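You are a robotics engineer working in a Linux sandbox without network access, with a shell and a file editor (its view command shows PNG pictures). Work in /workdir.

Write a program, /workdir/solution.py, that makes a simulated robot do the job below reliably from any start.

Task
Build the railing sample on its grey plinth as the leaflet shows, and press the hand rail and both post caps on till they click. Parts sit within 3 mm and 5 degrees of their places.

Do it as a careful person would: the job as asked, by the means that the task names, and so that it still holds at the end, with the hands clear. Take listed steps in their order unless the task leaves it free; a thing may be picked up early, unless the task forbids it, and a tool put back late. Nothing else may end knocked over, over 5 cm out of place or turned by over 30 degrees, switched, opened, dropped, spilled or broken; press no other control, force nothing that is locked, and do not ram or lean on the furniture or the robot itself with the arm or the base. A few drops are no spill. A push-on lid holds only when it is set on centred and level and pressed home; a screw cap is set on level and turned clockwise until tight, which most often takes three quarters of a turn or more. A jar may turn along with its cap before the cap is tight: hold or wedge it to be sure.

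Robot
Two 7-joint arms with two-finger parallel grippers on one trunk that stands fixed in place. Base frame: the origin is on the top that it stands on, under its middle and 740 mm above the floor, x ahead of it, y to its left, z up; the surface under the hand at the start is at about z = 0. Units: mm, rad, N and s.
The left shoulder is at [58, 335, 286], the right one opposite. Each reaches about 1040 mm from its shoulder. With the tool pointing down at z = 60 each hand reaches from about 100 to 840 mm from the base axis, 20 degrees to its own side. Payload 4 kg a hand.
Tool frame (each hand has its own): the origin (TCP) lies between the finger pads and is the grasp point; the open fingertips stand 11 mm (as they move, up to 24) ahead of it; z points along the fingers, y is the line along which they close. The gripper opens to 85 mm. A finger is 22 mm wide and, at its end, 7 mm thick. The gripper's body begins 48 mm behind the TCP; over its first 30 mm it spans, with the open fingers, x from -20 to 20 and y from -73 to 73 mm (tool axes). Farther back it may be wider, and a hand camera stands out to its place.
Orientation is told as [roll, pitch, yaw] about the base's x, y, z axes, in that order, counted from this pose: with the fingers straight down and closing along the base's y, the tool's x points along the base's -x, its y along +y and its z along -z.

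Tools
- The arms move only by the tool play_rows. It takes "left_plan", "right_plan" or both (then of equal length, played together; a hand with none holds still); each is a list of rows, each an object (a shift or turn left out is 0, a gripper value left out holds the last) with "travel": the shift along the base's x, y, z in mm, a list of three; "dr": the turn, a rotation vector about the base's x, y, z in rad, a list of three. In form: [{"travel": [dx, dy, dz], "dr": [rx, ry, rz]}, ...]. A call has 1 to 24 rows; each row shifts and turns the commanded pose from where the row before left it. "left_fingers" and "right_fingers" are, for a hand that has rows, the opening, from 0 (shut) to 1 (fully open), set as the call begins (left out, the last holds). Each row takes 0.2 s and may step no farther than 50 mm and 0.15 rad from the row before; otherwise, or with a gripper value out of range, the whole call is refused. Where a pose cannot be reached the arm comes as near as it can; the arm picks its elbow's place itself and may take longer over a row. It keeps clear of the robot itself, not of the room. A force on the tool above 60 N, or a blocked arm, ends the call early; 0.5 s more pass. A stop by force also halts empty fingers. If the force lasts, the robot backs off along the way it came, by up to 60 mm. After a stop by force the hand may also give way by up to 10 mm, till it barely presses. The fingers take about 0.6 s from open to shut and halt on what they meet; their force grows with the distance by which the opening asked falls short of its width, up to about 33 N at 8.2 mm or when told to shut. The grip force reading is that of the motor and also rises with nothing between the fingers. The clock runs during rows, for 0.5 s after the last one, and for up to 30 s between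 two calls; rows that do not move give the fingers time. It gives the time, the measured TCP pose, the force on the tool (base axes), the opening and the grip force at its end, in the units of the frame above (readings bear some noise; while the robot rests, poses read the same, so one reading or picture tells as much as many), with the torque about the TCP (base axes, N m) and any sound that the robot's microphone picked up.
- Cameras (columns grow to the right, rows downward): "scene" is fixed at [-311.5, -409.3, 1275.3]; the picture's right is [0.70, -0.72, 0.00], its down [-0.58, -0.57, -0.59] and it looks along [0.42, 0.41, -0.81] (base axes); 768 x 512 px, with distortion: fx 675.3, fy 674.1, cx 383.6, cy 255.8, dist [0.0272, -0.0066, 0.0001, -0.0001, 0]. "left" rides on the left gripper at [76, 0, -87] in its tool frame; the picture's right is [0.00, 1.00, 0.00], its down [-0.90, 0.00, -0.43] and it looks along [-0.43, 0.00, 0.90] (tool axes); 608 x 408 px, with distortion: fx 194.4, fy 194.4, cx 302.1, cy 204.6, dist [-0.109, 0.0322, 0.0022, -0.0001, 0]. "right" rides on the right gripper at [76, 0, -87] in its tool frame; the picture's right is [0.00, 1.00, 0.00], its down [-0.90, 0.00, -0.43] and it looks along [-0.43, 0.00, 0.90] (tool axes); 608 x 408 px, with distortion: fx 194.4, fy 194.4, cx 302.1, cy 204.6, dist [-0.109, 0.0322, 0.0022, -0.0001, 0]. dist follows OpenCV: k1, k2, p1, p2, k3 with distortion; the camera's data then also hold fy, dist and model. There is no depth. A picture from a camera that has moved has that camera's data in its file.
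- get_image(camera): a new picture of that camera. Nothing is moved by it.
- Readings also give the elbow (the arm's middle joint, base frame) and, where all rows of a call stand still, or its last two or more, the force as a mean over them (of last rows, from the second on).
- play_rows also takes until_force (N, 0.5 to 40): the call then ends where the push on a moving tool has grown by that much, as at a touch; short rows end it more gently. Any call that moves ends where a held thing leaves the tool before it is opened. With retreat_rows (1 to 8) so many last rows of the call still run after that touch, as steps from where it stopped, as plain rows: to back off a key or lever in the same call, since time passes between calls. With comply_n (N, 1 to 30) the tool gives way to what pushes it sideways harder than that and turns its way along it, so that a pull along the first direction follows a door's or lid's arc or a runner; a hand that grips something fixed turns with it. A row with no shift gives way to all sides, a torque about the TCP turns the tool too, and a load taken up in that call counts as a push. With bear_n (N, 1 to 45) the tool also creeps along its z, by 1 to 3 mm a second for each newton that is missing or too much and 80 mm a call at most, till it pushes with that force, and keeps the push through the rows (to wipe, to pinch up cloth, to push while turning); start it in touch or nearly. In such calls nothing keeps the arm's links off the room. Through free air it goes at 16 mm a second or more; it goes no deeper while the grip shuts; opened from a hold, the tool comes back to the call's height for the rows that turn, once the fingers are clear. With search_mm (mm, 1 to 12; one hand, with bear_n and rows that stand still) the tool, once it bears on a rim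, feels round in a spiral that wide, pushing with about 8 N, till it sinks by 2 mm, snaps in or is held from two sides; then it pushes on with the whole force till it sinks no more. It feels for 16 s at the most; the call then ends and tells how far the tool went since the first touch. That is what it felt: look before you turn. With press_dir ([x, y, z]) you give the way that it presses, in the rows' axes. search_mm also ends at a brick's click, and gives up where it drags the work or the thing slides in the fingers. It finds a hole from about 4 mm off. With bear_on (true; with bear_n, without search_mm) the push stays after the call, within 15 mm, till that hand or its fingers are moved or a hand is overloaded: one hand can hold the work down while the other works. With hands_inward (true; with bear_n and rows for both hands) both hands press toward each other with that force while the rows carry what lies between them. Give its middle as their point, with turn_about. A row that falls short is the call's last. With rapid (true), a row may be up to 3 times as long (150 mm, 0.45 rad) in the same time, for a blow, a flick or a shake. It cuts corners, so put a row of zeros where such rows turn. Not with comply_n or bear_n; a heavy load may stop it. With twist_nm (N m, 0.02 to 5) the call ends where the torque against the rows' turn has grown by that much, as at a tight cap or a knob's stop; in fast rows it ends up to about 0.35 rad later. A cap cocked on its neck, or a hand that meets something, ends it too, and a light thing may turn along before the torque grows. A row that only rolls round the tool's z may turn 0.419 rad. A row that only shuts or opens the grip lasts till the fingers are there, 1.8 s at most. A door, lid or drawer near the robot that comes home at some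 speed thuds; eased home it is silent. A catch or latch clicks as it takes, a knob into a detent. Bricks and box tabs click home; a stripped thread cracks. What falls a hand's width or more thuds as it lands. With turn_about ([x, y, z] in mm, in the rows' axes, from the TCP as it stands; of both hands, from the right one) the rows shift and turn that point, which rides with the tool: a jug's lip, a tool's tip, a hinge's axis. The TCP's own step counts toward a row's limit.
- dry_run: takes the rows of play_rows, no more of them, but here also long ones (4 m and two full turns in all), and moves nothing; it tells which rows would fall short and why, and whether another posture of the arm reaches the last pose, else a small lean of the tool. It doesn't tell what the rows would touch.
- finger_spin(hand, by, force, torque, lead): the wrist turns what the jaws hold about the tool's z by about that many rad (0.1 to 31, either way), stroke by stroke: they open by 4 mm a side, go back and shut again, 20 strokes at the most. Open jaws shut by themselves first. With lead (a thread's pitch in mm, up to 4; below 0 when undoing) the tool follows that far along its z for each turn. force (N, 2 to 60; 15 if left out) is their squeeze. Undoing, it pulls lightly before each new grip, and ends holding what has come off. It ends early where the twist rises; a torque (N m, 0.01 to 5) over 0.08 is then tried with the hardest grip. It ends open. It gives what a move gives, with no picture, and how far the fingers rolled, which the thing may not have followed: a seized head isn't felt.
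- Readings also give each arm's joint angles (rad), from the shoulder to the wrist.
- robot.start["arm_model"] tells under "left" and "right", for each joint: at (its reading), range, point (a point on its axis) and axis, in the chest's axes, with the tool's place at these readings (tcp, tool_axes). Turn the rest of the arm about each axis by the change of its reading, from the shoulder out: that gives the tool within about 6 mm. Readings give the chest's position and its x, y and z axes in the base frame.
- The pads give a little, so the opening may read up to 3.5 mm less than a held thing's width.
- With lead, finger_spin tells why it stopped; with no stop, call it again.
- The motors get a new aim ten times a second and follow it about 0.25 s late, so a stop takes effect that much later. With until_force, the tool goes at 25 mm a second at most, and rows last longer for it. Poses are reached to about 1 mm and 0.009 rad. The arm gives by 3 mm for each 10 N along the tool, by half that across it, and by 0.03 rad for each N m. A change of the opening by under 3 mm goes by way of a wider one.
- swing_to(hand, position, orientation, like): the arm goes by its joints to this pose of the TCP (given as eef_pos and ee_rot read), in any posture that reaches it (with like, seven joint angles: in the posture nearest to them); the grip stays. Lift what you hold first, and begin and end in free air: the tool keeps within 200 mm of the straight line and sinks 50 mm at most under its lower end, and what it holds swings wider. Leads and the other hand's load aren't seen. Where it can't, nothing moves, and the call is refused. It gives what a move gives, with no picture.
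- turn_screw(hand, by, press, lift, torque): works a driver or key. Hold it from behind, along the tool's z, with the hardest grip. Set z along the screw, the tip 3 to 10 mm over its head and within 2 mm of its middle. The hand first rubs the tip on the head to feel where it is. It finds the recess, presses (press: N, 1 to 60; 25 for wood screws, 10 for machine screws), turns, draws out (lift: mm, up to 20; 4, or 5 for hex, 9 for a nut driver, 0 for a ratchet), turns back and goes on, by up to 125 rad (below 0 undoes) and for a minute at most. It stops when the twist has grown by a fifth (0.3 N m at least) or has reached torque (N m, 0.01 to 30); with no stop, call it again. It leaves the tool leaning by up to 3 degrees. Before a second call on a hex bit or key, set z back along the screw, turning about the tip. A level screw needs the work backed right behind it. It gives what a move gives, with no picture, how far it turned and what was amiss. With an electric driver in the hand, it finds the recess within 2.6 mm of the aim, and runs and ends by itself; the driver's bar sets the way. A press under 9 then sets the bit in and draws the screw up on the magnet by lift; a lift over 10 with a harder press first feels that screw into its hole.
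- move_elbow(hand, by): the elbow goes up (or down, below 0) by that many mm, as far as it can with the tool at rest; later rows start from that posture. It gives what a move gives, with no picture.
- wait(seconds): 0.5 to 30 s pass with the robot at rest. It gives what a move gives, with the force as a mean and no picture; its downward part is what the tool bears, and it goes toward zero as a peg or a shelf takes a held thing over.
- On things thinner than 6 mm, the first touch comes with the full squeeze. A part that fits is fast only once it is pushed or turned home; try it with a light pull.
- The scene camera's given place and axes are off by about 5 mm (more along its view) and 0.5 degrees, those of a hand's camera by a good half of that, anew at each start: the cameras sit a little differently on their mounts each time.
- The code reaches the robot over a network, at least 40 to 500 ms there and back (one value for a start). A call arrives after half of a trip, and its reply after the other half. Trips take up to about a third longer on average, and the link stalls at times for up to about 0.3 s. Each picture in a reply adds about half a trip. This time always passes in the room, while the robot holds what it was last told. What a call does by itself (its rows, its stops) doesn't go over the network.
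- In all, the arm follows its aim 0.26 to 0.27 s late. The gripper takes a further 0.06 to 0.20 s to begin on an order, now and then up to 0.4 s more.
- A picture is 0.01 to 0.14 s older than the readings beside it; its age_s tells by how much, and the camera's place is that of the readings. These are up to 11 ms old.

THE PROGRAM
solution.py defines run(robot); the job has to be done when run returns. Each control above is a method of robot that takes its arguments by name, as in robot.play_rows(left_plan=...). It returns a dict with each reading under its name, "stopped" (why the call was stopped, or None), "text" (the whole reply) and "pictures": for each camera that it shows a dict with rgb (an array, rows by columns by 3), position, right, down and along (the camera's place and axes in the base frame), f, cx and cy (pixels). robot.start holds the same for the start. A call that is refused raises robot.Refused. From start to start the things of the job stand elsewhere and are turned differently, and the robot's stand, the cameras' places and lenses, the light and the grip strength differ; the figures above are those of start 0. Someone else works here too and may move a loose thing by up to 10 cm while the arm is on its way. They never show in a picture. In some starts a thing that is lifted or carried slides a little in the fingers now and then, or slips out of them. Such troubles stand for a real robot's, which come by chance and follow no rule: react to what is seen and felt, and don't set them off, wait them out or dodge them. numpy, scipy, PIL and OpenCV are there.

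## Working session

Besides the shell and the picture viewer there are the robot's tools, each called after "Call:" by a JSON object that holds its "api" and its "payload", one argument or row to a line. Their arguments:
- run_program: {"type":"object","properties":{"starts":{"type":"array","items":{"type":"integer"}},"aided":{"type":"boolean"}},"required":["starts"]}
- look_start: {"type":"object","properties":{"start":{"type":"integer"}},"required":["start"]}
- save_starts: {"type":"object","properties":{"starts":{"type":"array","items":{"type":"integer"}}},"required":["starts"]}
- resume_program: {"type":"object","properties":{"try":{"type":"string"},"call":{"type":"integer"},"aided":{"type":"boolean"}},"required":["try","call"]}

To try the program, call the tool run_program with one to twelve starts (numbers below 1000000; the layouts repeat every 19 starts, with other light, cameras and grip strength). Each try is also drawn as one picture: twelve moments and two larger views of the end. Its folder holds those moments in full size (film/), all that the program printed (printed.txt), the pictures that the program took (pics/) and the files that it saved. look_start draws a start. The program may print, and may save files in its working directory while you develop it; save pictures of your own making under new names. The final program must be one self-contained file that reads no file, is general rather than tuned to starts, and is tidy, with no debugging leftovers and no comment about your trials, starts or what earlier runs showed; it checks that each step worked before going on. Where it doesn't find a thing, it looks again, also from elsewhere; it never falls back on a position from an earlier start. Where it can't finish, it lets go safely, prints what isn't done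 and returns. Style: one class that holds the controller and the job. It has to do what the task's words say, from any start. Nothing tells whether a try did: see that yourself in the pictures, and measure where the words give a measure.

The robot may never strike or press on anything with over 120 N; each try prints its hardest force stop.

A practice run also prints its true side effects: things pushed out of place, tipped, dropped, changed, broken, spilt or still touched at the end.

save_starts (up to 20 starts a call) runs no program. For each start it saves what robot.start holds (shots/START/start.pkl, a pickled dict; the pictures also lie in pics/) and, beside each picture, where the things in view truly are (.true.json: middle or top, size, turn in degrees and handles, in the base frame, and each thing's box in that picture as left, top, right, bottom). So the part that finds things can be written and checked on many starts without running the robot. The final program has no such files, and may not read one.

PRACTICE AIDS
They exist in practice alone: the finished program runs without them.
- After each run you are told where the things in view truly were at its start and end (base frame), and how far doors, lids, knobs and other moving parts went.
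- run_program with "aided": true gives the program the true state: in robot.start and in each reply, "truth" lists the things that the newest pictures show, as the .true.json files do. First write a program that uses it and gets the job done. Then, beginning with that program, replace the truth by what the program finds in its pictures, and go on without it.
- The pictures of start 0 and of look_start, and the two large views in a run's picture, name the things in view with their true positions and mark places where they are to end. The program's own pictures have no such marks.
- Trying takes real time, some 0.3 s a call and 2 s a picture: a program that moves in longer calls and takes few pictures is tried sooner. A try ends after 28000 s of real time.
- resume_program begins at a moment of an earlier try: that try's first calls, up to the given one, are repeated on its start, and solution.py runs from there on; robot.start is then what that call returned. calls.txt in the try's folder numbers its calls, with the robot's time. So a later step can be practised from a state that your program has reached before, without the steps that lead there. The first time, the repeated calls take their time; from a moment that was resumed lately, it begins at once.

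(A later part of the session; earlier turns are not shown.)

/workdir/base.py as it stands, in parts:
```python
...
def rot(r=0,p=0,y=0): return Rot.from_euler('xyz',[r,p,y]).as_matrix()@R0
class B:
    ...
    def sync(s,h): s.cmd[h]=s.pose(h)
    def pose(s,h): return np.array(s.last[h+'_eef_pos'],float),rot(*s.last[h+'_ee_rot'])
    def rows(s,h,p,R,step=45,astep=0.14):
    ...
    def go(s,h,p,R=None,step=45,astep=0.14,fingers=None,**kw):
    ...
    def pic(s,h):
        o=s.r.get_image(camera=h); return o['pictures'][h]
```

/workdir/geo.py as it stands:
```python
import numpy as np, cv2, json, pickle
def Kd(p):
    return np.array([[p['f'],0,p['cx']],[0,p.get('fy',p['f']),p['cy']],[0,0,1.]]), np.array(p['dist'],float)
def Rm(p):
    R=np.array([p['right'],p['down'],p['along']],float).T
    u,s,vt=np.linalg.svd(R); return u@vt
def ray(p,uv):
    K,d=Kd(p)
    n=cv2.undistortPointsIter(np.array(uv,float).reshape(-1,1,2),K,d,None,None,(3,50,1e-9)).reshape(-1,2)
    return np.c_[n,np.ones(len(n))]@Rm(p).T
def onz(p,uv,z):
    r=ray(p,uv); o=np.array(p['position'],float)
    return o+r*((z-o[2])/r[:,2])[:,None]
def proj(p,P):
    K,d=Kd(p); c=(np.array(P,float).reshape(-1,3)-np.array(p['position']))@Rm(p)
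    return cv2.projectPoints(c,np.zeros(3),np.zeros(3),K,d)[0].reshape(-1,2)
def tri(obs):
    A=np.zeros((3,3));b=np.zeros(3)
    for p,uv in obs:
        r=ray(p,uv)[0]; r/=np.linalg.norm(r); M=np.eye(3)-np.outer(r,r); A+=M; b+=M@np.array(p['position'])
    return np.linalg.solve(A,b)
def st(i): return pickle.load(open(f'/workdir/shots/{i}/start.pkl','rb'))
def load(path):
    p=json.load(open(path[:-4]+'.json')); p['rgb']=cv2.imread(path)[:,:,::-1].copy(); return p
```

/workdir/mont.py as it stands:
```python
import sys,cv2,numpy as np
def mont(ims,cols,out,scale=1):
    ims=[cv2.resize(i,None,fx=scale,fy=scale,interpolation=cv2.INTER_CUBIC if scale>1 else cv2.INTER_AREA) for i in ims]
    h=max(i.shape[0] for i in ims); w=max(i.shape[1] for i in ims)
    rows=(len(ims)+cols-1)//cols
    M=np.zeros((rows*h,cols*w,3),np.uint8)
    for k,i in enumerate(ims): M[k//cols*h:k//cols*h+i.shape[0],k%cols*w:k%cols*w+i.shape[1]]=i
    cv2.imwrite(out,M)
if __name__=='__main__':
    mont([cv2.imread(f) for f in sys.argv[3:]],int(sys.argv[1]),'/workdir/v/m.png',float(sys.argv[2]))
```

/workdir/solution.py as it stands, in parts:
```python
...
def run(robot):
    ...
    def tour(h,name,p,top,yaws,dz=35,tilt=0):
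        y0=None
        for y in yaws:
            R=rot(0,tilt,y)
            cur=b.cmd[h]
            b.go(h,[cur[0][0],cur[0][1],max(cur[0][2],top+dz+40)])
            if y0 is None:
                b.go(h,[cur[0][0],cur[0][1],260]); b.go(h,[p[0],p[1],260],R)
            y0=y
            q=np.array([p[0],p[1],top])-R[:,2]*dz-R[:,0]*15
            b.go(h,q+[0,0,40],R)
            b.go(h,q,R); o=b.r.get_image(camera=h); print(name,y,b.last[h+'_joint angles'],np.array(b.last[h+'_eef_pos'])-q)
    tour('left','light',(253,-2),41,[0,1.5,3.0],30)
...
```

View /workdir/v/m.png

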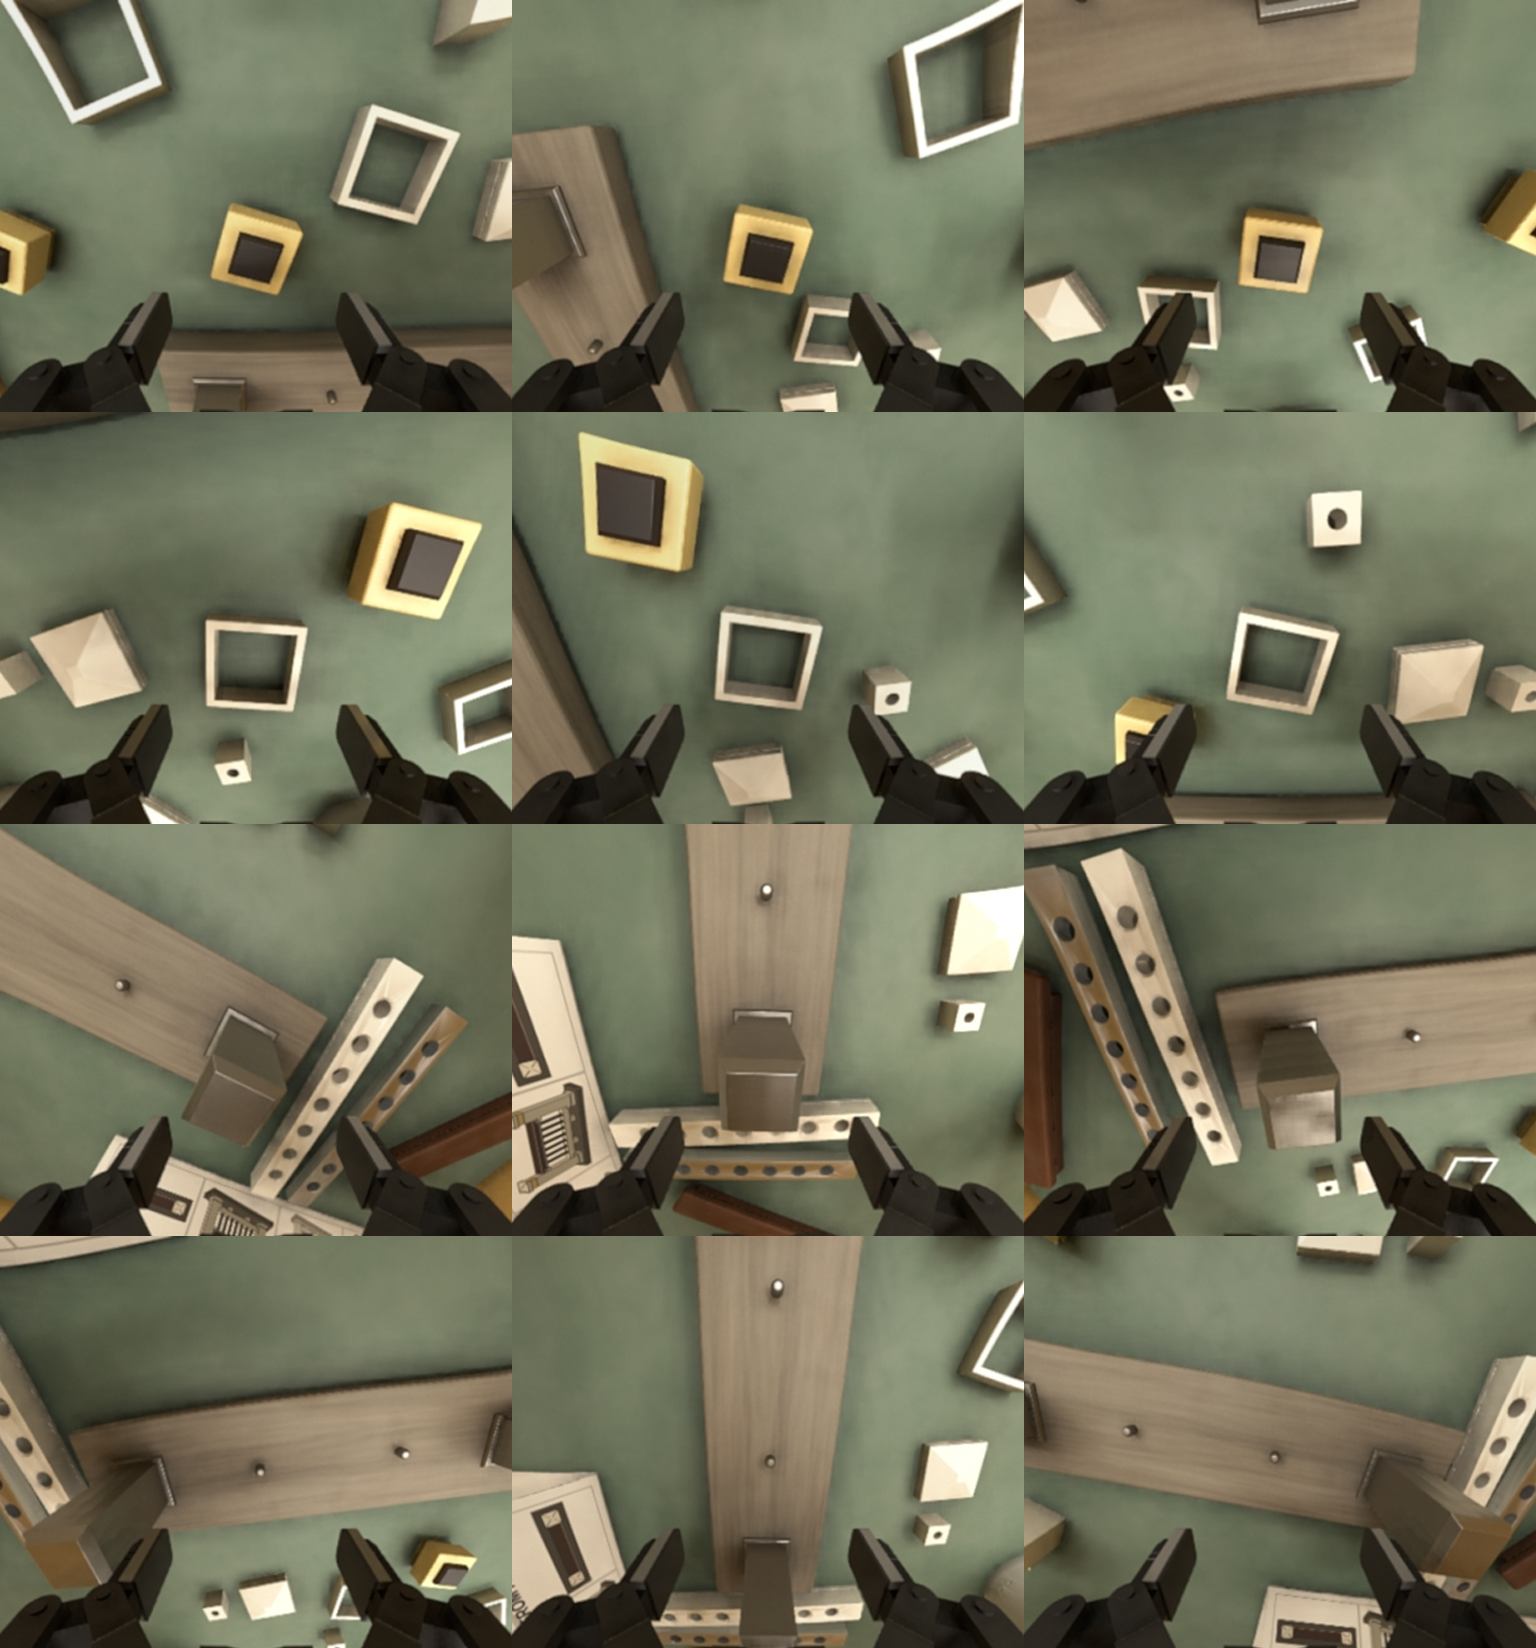

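View /workdir/v/m2.png

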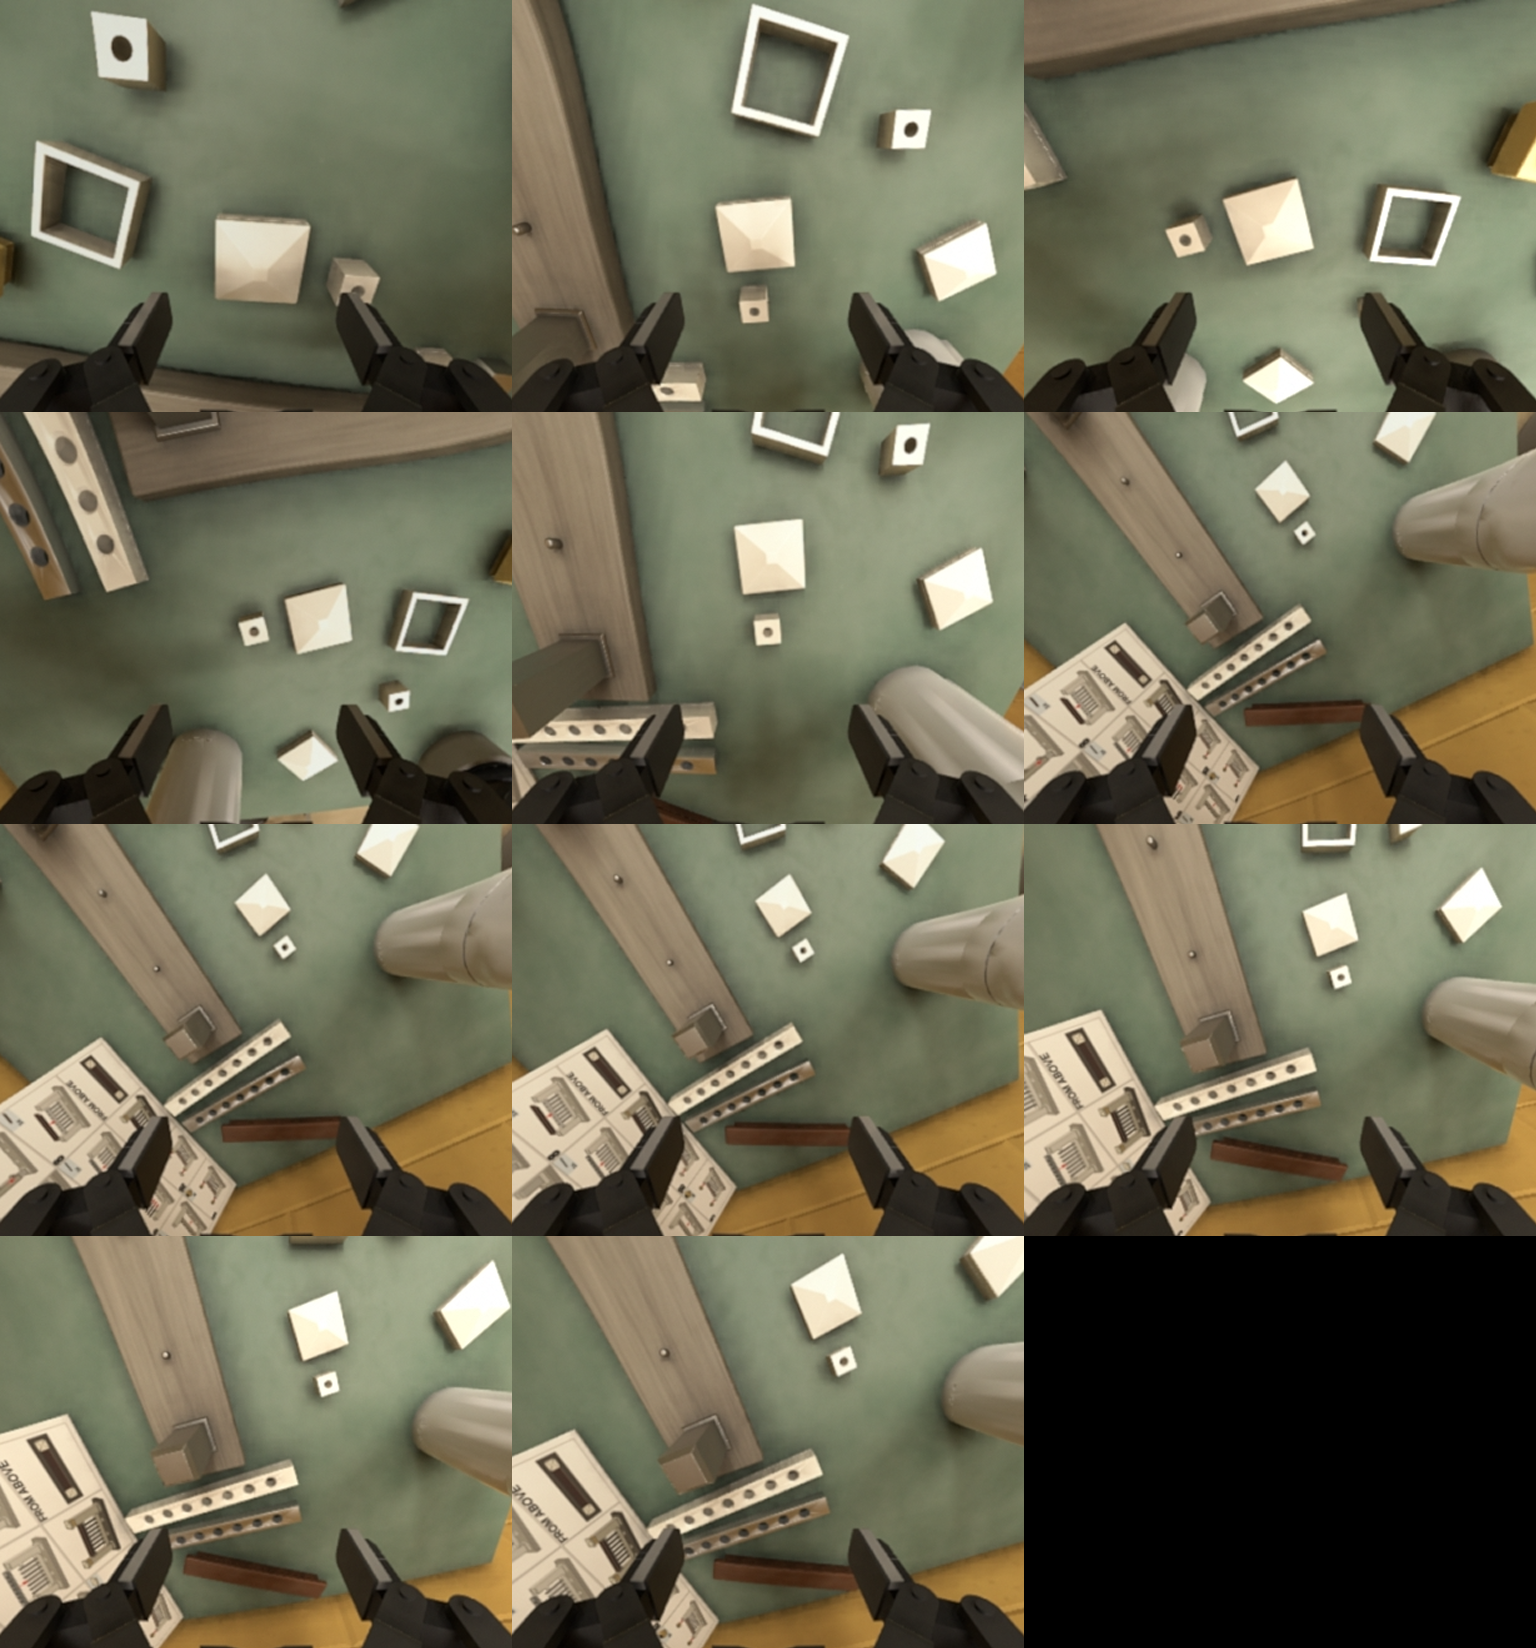

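View /workdir/v/m3.png

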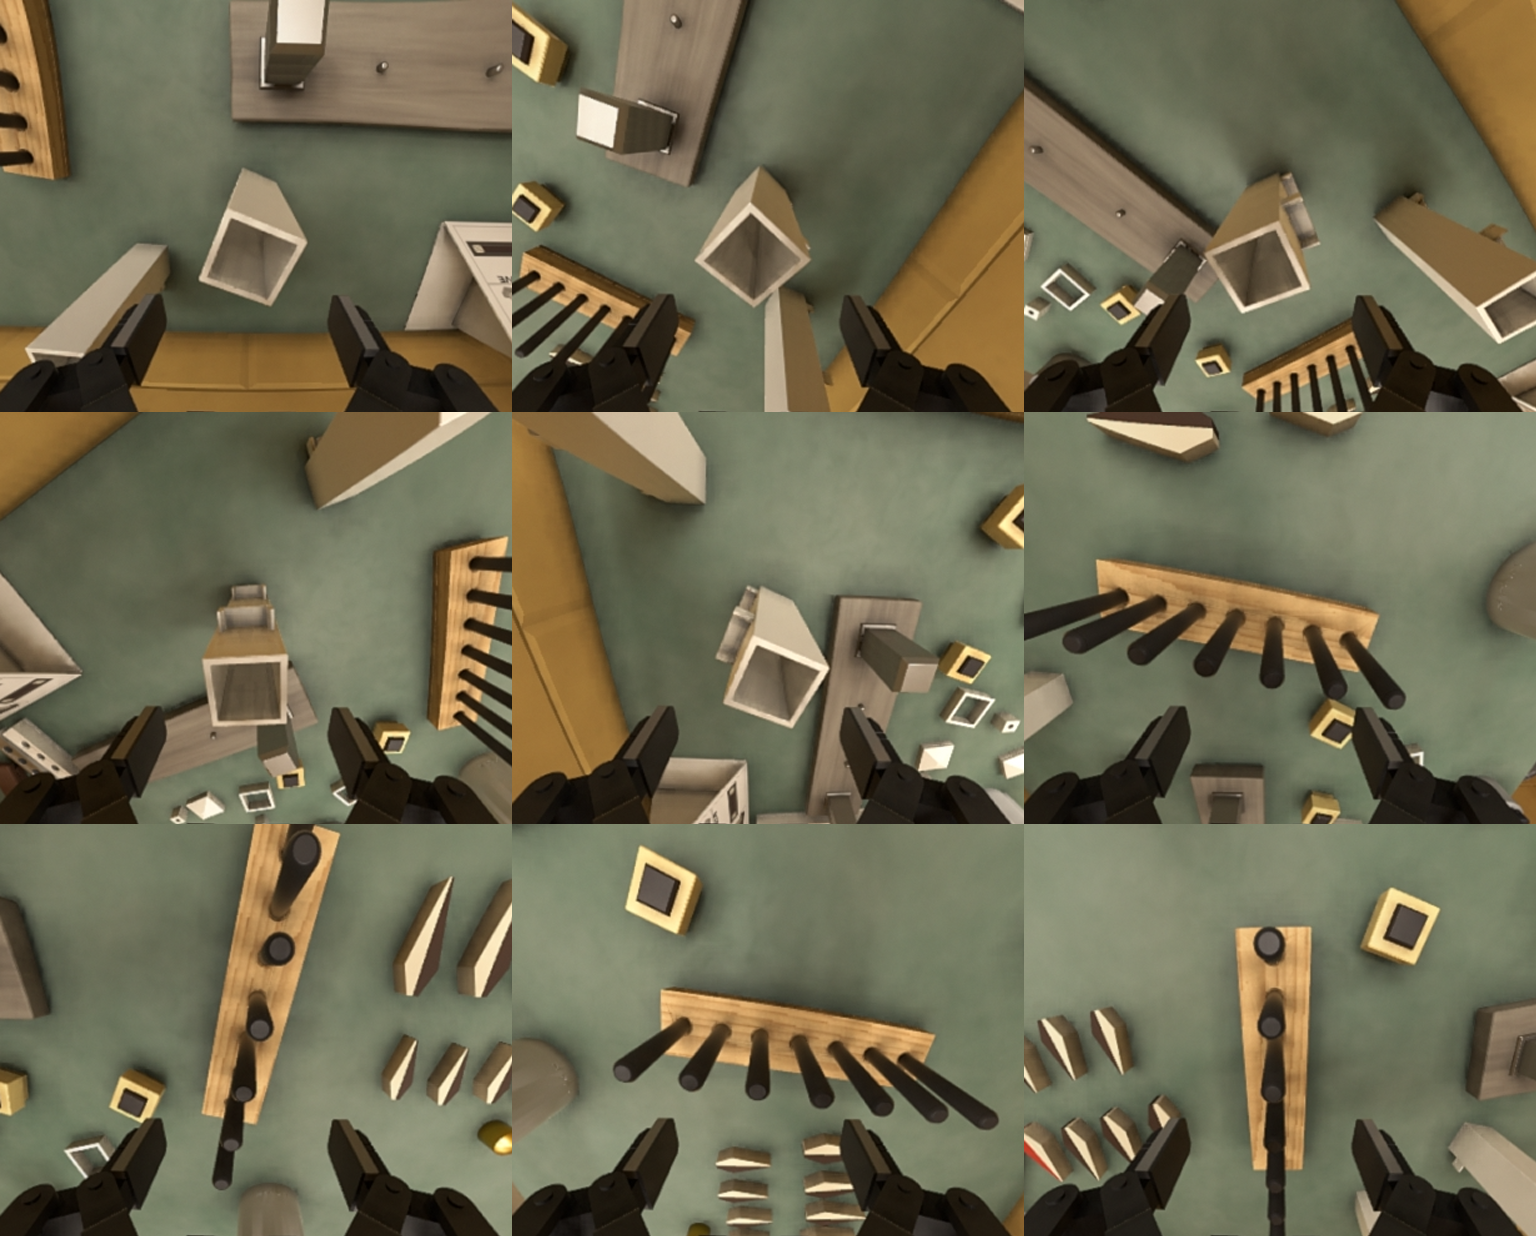

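```bash
cd /workdir; python3 -c "
from geo import *
np.set_printoptions(precision=1,suppress=True)
S={i:st(i)['pictures']['scene'] for i in range(19)}
def T(n,o): print(n,tri([(S[i],uv) for i,uv in o.items()]))
T('polefoot',{0:(343,402),2:(274,342),13:(1440-768,186),12:(318,348),3:(1032-768,900-512)})
T('joint',{0:(201,260),2:(141,652-512),1:(975-768,100),7:(882-768,686-512),10:(181,578-512)})
T('plate front',{0:(371,377),2:(300,835-512),13:(1411-768,179),12:(349,347),9:(1169-768,377),16:(300,401)})
T('plate back',{0:(312,432),2:(243,866-512),13:(1473-768,211),12:(284,357),3:(986-768,945-512)})
T('head',{0:(205,150),2:(158,578-512),1:(995-768,40),7:(895-768,612-512)})
T('headpivot',{0:(177,157),2:(120,565-512),1:(965-768,22),7:(858-768,603-512)})
print(onz(S[13],[(1398-768,212),(1420-768,231),(1443-768,215)],0),onz(S[9],[(1133-768,420),(1188-768,420)],40))
print('armbase',onz(S[13],[(1278-768,266),(1303-768,286)],0))
# table edge / plinth per start
"
cat > ex.py <<'E'
import sys; sys.path.insert(0,'/workdir')
from base import *
S={'left':np.array([60,330,285.7]),'right':np.array([60,-330,285.7])}
SG={'left':np.array([-1,1,1,1,1,1,1.]),'right':np.array([1,1,-1,1,-1,1,-1.])}
def ik(h,p,R):
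    W=np.array(p)-309.5*R[:,2]-S[h]; d=np.linalg.norm(W); a1=math.atan2(W[1],W[0])
    q4=math.acos((d*d-420.8**2-314.4**2)/(2*420.8*314.4))
    q2=math.atan2(math.hypot(W[0],W[1]),W[2])-math.acos((d*d+420.8**2-314.4**2)/(2*420.8*d))
    M=Rot.from_euler('ZY',[a1,q2+q4]).as_matrix().T@R@np.diag([-1,-1,1.])
    return np.r_[a1,q2,0,q4,Rot.from_matrix(M).as_euler('ZYZ')]*SG[h]
def run(robot):
    b=B(robot)
    def sw(h,p,r):
        q=ik(h,p,rot(*r)); t=b.last['clock']
        try:
            b.last=robot.swing_to(hand=h,position=list(p),orientation=list(r),like=q.tolist())
        except robot.Refused as e: print('REF',e); return
        b.sync(h); b.cmd[h]=(np.array(p,float),rot(*r)); print('swing',p,r,'dt',round(b.last['clock']-t,1),b.last['stopped'],'\n  ',q,np.array(b.last[h+'_joint angles'])-q,b.last[h+'_eef_pos'],b.last[h+'_ee_rot'])
    def rep(h,n): print(n,b.last['clock'],b.last[h+'_joint angles'],np.array(b.last[h+'_eef_pos'])-b.cmd[h][0],Rot.from_matrix(b.pose(h)[1]@b.cmd[h][1].T).as_rotvec()*1000,b.last[h+'_contact_force'])
    sw('left',(400,150,300),(0,0,1.57)); print(b.last['text'])
    sw('left',(300,100,300),(0,0,4.0))
    sw('left',(350,400,300),(0,0,0.6))
    sw('left',(350,400,300),(0,0,-0.2))
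    sw('left',(200,100,250),(0,0,1.57))
    print(robot.dry_run(left_plan=[{'travel':[0,0,-225]}])['text'])
    print(robot.dry_run(left_plan=[{'travel':[-100,-100,0]},{'travel':[0,0,-225]}]))
    b.go('left',(200,100,60)); rep('left','down')
    b.last=robot.wait(seconds=1); rep('left','wait')
    b.go('left',(200,100,250)); rep('left','up')
    sw('left',(400,100,250),(0,0,1.57))
    b.go('left',(400,100,150)); rep('left','down')
    tgt=b.cmd['left']
    for k in range(5):
        p,R=b.pose('left'); c=b.cmd['left']
        b.go('left',c[0]+tgt[0]-p,tgt[1]@R.T@c[1]); 
        p,R=b.pose('left'); print('corr',b.last['clock'],p-tgt[0],Rot.from_matrix(R@tgt[1].T).as_rotvec()*1000)
    for k in range(4):
        b.go('left',b.cmd['left'][0]+[0,0,-10],step=5); p,R=b.pose('left'); print('step',b.last['clock'],p-tgt[0],Rot.from_matrix(R@tgt[1].T).as_rotvec()*1000)
    for k in range(6):
        b.go('left',b.cmd['left'][0]+[0.5*(1 if k<3 else -1),0,0],step=5); p,R=b.pose('left'); print('step',b.last['clock'],p-tgt[0],Rot.from_matrix(R@tgt[1].T).as_rotvec()*1000)
    c=b.pic('left'); print(c['position'],b.last['left_eef_pos'])
    b.go('left',(400,100,20),step=5,until_force=3,fingers=0); print(b.last['text'])
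    b.go('left',b.cmd['left'][0]+[0,0,60]); rep('left','up')
E
cp ex.py solution.py
```

```text
polefoot [  0.9  -2.9 120.1]
joint [-163.2  -14.6  739.6]
plate front [ 69.3   4.7 103.5]
plate back [-81.2  -6.7 124.8]
head [-97.7  22.4 821.9]
headpivot [-155.6  -27.4  888.5]
[[ 40.1  15.8   0. ]
 [-26.8  16.1   0. ]
 [-27.  -64.7   0. ]] [[-17.7  48.2  40. ]
 [  7.  -52.3  40. ]]
armbase [[ 91.7 353.2   0. ]
 [ 21.7 342.3   0. ]]
```

Call:
{"api": "run_program", "payload": {
  "starts": [3]
}}

```text
start 3: the program ran to its end; ended at 92 s after 30 calls; force stops 0; side effects: none; picture: runs/004_start3/film.png
truly, at the start (base frame, mm): post skirt middle [204.0, 81.0, 9.0], turned 168.0 degrees; post sleeve middle [522.0, -61.0, 95.0], turned -23.0 degrees; foot block middle [127.0, 107.0, 12.0], turned 95.0 degrees; amber post light middle [254.0, -171.0, 21.0], turned -118.0 degrees; post skirt middle [144.0, -85.0, 9.0], turned -163.0 degrees; post sleeve middle [616.0, -198.0, 95.0], turned -4.0 degrees; foot block middle [221.0, 246.0, 12.0], turned 97.0 degrees; amber post light middle [253.0, -2.0, 21.0], turned 163.0 degrees; thick bottom rail middle [403.0, 360.0, 14.0], turned 5.0 degrees; silver top rail middle [406.0, 419.0, 9.0], turned 1.0 degrees; black baluster middle [255.0, -275.0, 71.0], turned -100.0 degrees; black baluster middle [290.0, -282.0, 71.0], turned -100.0 degrees; black baluster middle [326.0, -288.0, 71.0], turned -100.0 degrees; black baluster middle [361.0, -294.0, 71.0], turned -100.0 degrees; black baluster middle [396.0, -301.0, 71.0], turned -100.0 degrees; black baluster middle [432.0, -307.0, 71.0], turned -100.0 degrees
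truly, at the end (base frame, mm): post skirt middle [204.0, 81.0, 9.0], turned 168.0 degrees; post sleeve middle [522.0, -61.0, 95.0], turned -23.0 degrees; foot block middle [127.0, 107.0, 12.0], turned 95.0 degrees; amber post light middle [254.0, -171.0, 21.0], turned -118.0 degrees; post skirt middle [144.0, -85.0, 9.0], turned -163.0 degrees; post sleeve middle [616.0, -198.0, 95.0], turned -4.0 degrees; foot block middle [221.0, 246.0, 12.0], turned 97.0 degrees; amber post light middle [253.0, -2.0, 21.0], turned 163.0 degrees; thick bottom rail middle [403.0, 360.0, 14.0], turned 5.0 degrees; silver top rail middle [406.0, 419.0, 9.0], turned 1.0 degrees; black baluster middle [255.0, -275.0, 71.0], turned -100.0 degrees; black baluster middle [290.0, -282.0, 71.0], turned -100.0 degrees; black baluster middle [326.0, -288.0, 71.0], turned -100.0 degrees; black baluster middle [361.0, -294.0, 71.0], turned -100.0 degrees; black baluster middle [396.0, -301.0, 71.0], turned -100.0 degrees; black baluster middle [432.0, -307.0, 71.0], turned -100.0 degrees
0.211] [-0.5 -0.2 -0.9] [3. 2. 1.] [-0.7, -0.2, -0.5]
wait 60.5 [0.836, 0.445, -0.237, 2.4, 0.328, 0.325, 0.209] [-0.2 -0.4 -0.6] [0. 0. 1.] [0.2, -0.2, -0.2]
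up 62.5 [0.581, -0.014, -0.436, 2.07, -0.005, 1.08, 0.555] [-1.9 -0.5 -0.3] [-1. -4.  1.] [-1.1, -0.3, -0.6]
swing (400, 100, 250) (0, 0, 1.57) dt 2.5 None 
   [ 0.59  0.3   0.    1.69 -0.    1.15  0.98] [-0.04  0.   -0.04 -0.    0.01  0.   -0.01] [400.2, 100.6, 249.6] [0.002, 0.0, 1.567]
down 66.6 [0.557, 0.435, -0.051, 1.861, 0.028, 0.846, 0.953] [ 0.6 -2.1 -0.4] [ 0.  0. -3.] [-0.2, 0.1, -0.1]
corr 67.8 [-0.3  0.4  0.8] [-2. -2.  6.]
corr 69.1 [-0.3  0.3  0.6] [ 0.  0. -3.]
corr 70.3 [ 0.2  1.1 -0.7] [ 0.  0. -3.]
corr 71.6 [-0.4  0.2  0.6] [-2. -2.  6.]
corr 72.9 [-0.4  0.1 -0.5] [ 5.02  5.99 -3.98]
step 74.3 [  0.1   0.2 -10.8] [ 5.01  5.99 -2.98]
step 75.8 [ -0.2   0.2 -20.7] [ 5.02  6.98 -4.98]
step 77.3 [  0.6   0.  -29.9] [ 5.01  4.99 -2.99]
step 78.7 [ -0.2   0.6 -39.8] [ 5.02  6.99 -2.98]
step 80.0 [  0.    0.4 -39.4] [ 5.01  5.99 -2.98]
step 81.2 [  1.7   0.6 -40.5] [ 5.01  5.99 -2.98]
step 82.5 [  1.6   0.5 -40.4] [ 5.01  5.99 -2.98]
step 83.7 [  0.8  -0.4 -40.7] [ 5.01  5.99 -2.98]
step 85.0 [  0.9  -0.4 -40.6] [ 5.01  5.99 -2.98]
step 86.3 [  0.9  -0.4 -40.6] [ 5.01  5.99 -2.98]
[400.8  22.9 196.5] [400.9, 99.6, 109.4]
STOP stopped in row 13 (left hand): the force on the tool changed by as much as was asked; the commanded pose now lies on the row's line, as far along as the tool got
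clock: 90.7
left_eef_pos: [399.5, 100.3, 52.2]
left_ee_rot: [0.006, -0.005, 1.567]
left_contact_force: [-1.0, 1.0, 1.0]
left_ft_torque: [0.01, -0.01, -0.03]
left_width: 0.0
left_grip_force: 34.3
left_joint angles: [0.572, 0.623, -0.028, 1.96, 0.033, 0.567, 0.953]
left_elbow: [270.8, 200.5, 626.6]
right_eef_pos: [485.1, -245.2, 268.8]
right_ee_rot: [0.0, 0.0, 0.0]
right_contact_force: [-0.5, -0.1, 0.4]
right_ft_torque: [0.01, 0.01, 0.01]
right_width: 85.4
right_grip_force: 0.0
right_joint angles: [-0.52, 0.595, -1.183, 1.555, 0.559, 1.37, 2.424]
right_elbow: [254.5, -453.5, 640.9]
left joints allow a turn about the tool's z of: [3.142, -5.061]
chest position: [0.0, 0.1, 285.7]
chest axes: [[1.0, 0.0, 0.0], [0.0, 1.0, 0.0], [0.0, 0.0, 1.0]]
stopped in row 13 (left hand): the force on the tool changed by as much as was asked; the commanded pose now lies on the row's line, as far along as the tool got
up 92.2 [0.557, 0.499, -0.044, 1.908, 0.033, 0.742, 0.955] [1.2 1.  0.6] [-1.01 -2.   -1.01] [-0.5, -0.5, 0.3]
```

```bash
cd /workdir; cat $(ls -d runs/* | tail -1)/printed.txt | grep -v '^right_\|^chest'
```

```text
swing (400, 150, 300) (0, 0, 1.57) dt 4.9 None 
   [0.49 0.2  0.   1.66 0.   1.28 1.08] [-0.06  0.01 -0.07 -0.    0.02  0.   -0.02] [400.1, 149.9, 300.0] [0.0, -0.005, 1.567]
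clock: 4.9
left_eef_pos: [400.1, 149.9, 300.0]
left_ee_rot: [0.0, -0.005, 1.567]
left_contact_force: [0.4, 0.3, -0.6]
left_ft_torque: [0.0, -0.01, 0.01]
left_width: 85.5
left_grip_force: 0.1
left_joint angles: [0.428, 0.204, -0.075, 1.655, 0.019, 1.286, 1.068]
left_elbow: [137.9, 301.7, 697.8]
swing (300, 100, 300) (0, 0, 4.0) dt 9.0 None 
   [ 0.76  0.08  0.    1.8   0.    1.26 -1.62] [ 0.01 -0.    0.01  0.    0.   -0.    0.01] [300.1, 100.3, 300.2] [0.005, 0.0, -2.288]
swing (350, 400, 300) (0, 0, 0.6) dt 13.9 None 
   [-0.24 -0.    0.    1.89  0.    1.26  2.78] [ 0.34 -0.01  0.35  0.01 -0.   -0.    0.01] [349.6, 400.2, 300.1] [-0.005, 0.0, 0.601]
swing (350, 400, 300) (0, 0, -0.2) dt 17.0 None 
   [-0.24 -0.    0.    1.89  0.    1.26 -2.7 ] [ 0.26 -0.01  0.26  0.01  0.   -0.01  0.  ] [349.9, 400.1, 299.6] [0.002, -0.004, -0.201]
swing (200, 100, 250) (0, 0, 1.57) dt 10.6 None 
   [ 1.02 -0.02  0.    2.08  0.    1.08  0.55] [-0.39  0.01 -0.38 -0.01 -0.    0.    0.01] [199.8, 100.4, 250.1] [-0.001, 0.0, 1.571]
every row is in reach
{'stopped': None, 'text': "left hand would fall short: row 2 (row 2: the arm would meet the robot's body; short by 36.0 mm and 0.0 rad; no clear posture reaches the last pose from here)", 'left hand would fall short': "row 2 (row 2: the arm would meet the robot's body; short by 36.0 mm and 0.0 rad; no clear posture reaches the last pose from here)", 'pictures': {}}
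down 58.5 [0.831, 0.447, -0.243, 2.398, 0.325, 0.328, 0.211] [-0.5 -0.2 -0.9] [3. 2. 1.] [-0.7, -0.2, -0.5]
wait 60.5 [0.836, 0.445, -0.237, 2.4, 0.328, 0.325, 0.209] [-0.2 -0.4 -0.6] [0. 0. 1.] [0.2, -0.2, -0.2]
up 62.5 [0.581, -0.014, -0.436, 2.07, -0.005, 1.08, 0.555] [-1.9 -0.5 -0.3] [-1. -4.  1.] [-1.1, -0.3, -0.6]
swing (400, 100, 250) (0, 0, 1.57) dt 2.5 None 
   [ 0.59  0.3   0.    1.69 -0.    1.15  0.98] [-0.04  0.   -0.04 -0.    0.01  0.   -0.01] [400.2, 100.6, 249.6] [0.002, 0.0, 1.567]
down 66.6 [0.557, 0.435, -0.051, 1.861, 0.028, 0.846, 0.953] [ 0.6 -2.1 -0.4] [ 0.  0. -3.] [-0.2, 0.1, -0.1]
corr 67.8 [-0.3  0.4  0.8] [-2. -2.  6.]
corr 69.1 [-0.3  0.3  0.6] [ 0.  0. -3.]
corr 70.3 [ 0.2  1.1 -0.7] [ 0.  0. -3.]
corr 71.6 [-0.4  0.2  0.6] [-2. -2.  6.]
corr 72.9 [-0.4  0.1 -0.5] [ 5.02  5.99 -3.98]
step 74.3 [  0.1   0.2 -10.8] [ 5.01  5.99 -2.98]
step 75.8 [ -0.2   0.2 -20.7] [ 5.02  6.98 -4.98]
step 77.3 [  0.6   0.  -29.9] [ 5.01  4.99 -2.99]
step 78.7 [ -0.2   0.6 -39.8] [ 5.02  6.99 -2.98]
step 80.0 [  0.    0.4 -39.4] [ 5.01  5.99 -2.98]
step 81.2 [  1.7   0.6 -40.5] [ 5.01  5.99 -2.98]
step 82.5 [  1.6   0.5 -40.4] [ 5.01  5.99 -2.98]
step 83.7 [  0.8  -0.4 -40.7] [ 5.01  5.99 -2.98]
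step 85.0 [  0.9  -0.4 -40.6] [ 5.01  5.99 -2.98]
step 86.3 [  0.9  -0.4 -40.6] [ 5.01  5.99 -2.98]
[400.8  22.9 196.5] [400.9, 99.6, 109.4]
STOP stopped in row 13 (left hand): the force on the tool changed by as much as was asked; the commanded pose now lies on the row's line, as far along as the tool got
clock: 90.7
left_eef_pos: [399.5, 100.3, 52.2]
left_ee_rot: [0.006, -0.005, 1.567]
left_contact_force: [-1.0, 1.0, 1.0]
left_ft_torque: [0.01, -0.01, -0.03]
left_width: 0.0
left_grip_force: 34.3
left_joint angles: [0.572, 0.623, -0.028, 1.96, 0.033, 0.567, 0.953]
left_elbow: [270.8, 200.5, 626.6]
left joints allow a turn about the tool's z of: [3.142, -5.061]
stopped in row 13 (left hand): the force on the tool changed by as much as was asked; the commanded pose now lies on the row's line, as far along as the tool got
up 92.2 [0.557, 0.499, -0.044, 1.908, 0.033, 0.742, 0.955] [1.2 1.  0.6] [-1.01 -2.   -1.01] [-0.5, -0.5, 0.3]
```

```bash
cd /workdir; python3 -c "
import cv2,numpy as np
from mont import mont
def g(n,x,y,w=100): return cv2.resize(cv2.imread(f'runs/003_start3/pics/{n}.png')[y:y+w,x:x+w],None,fx=500/w,fy=500/w,interpolation=cv2.INTER_NEAREST if w<=100 else cv2.INTER_CUBIC)
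mont([g('024_left',255,150),g('024_left',370,60,120),g('046_left',255,140,110),g('153_right',250,130,130),g('158_right',250,130,130),g('076_left',260,160)],3,'v/m.png',1)
"
```

```text
(no output)
```

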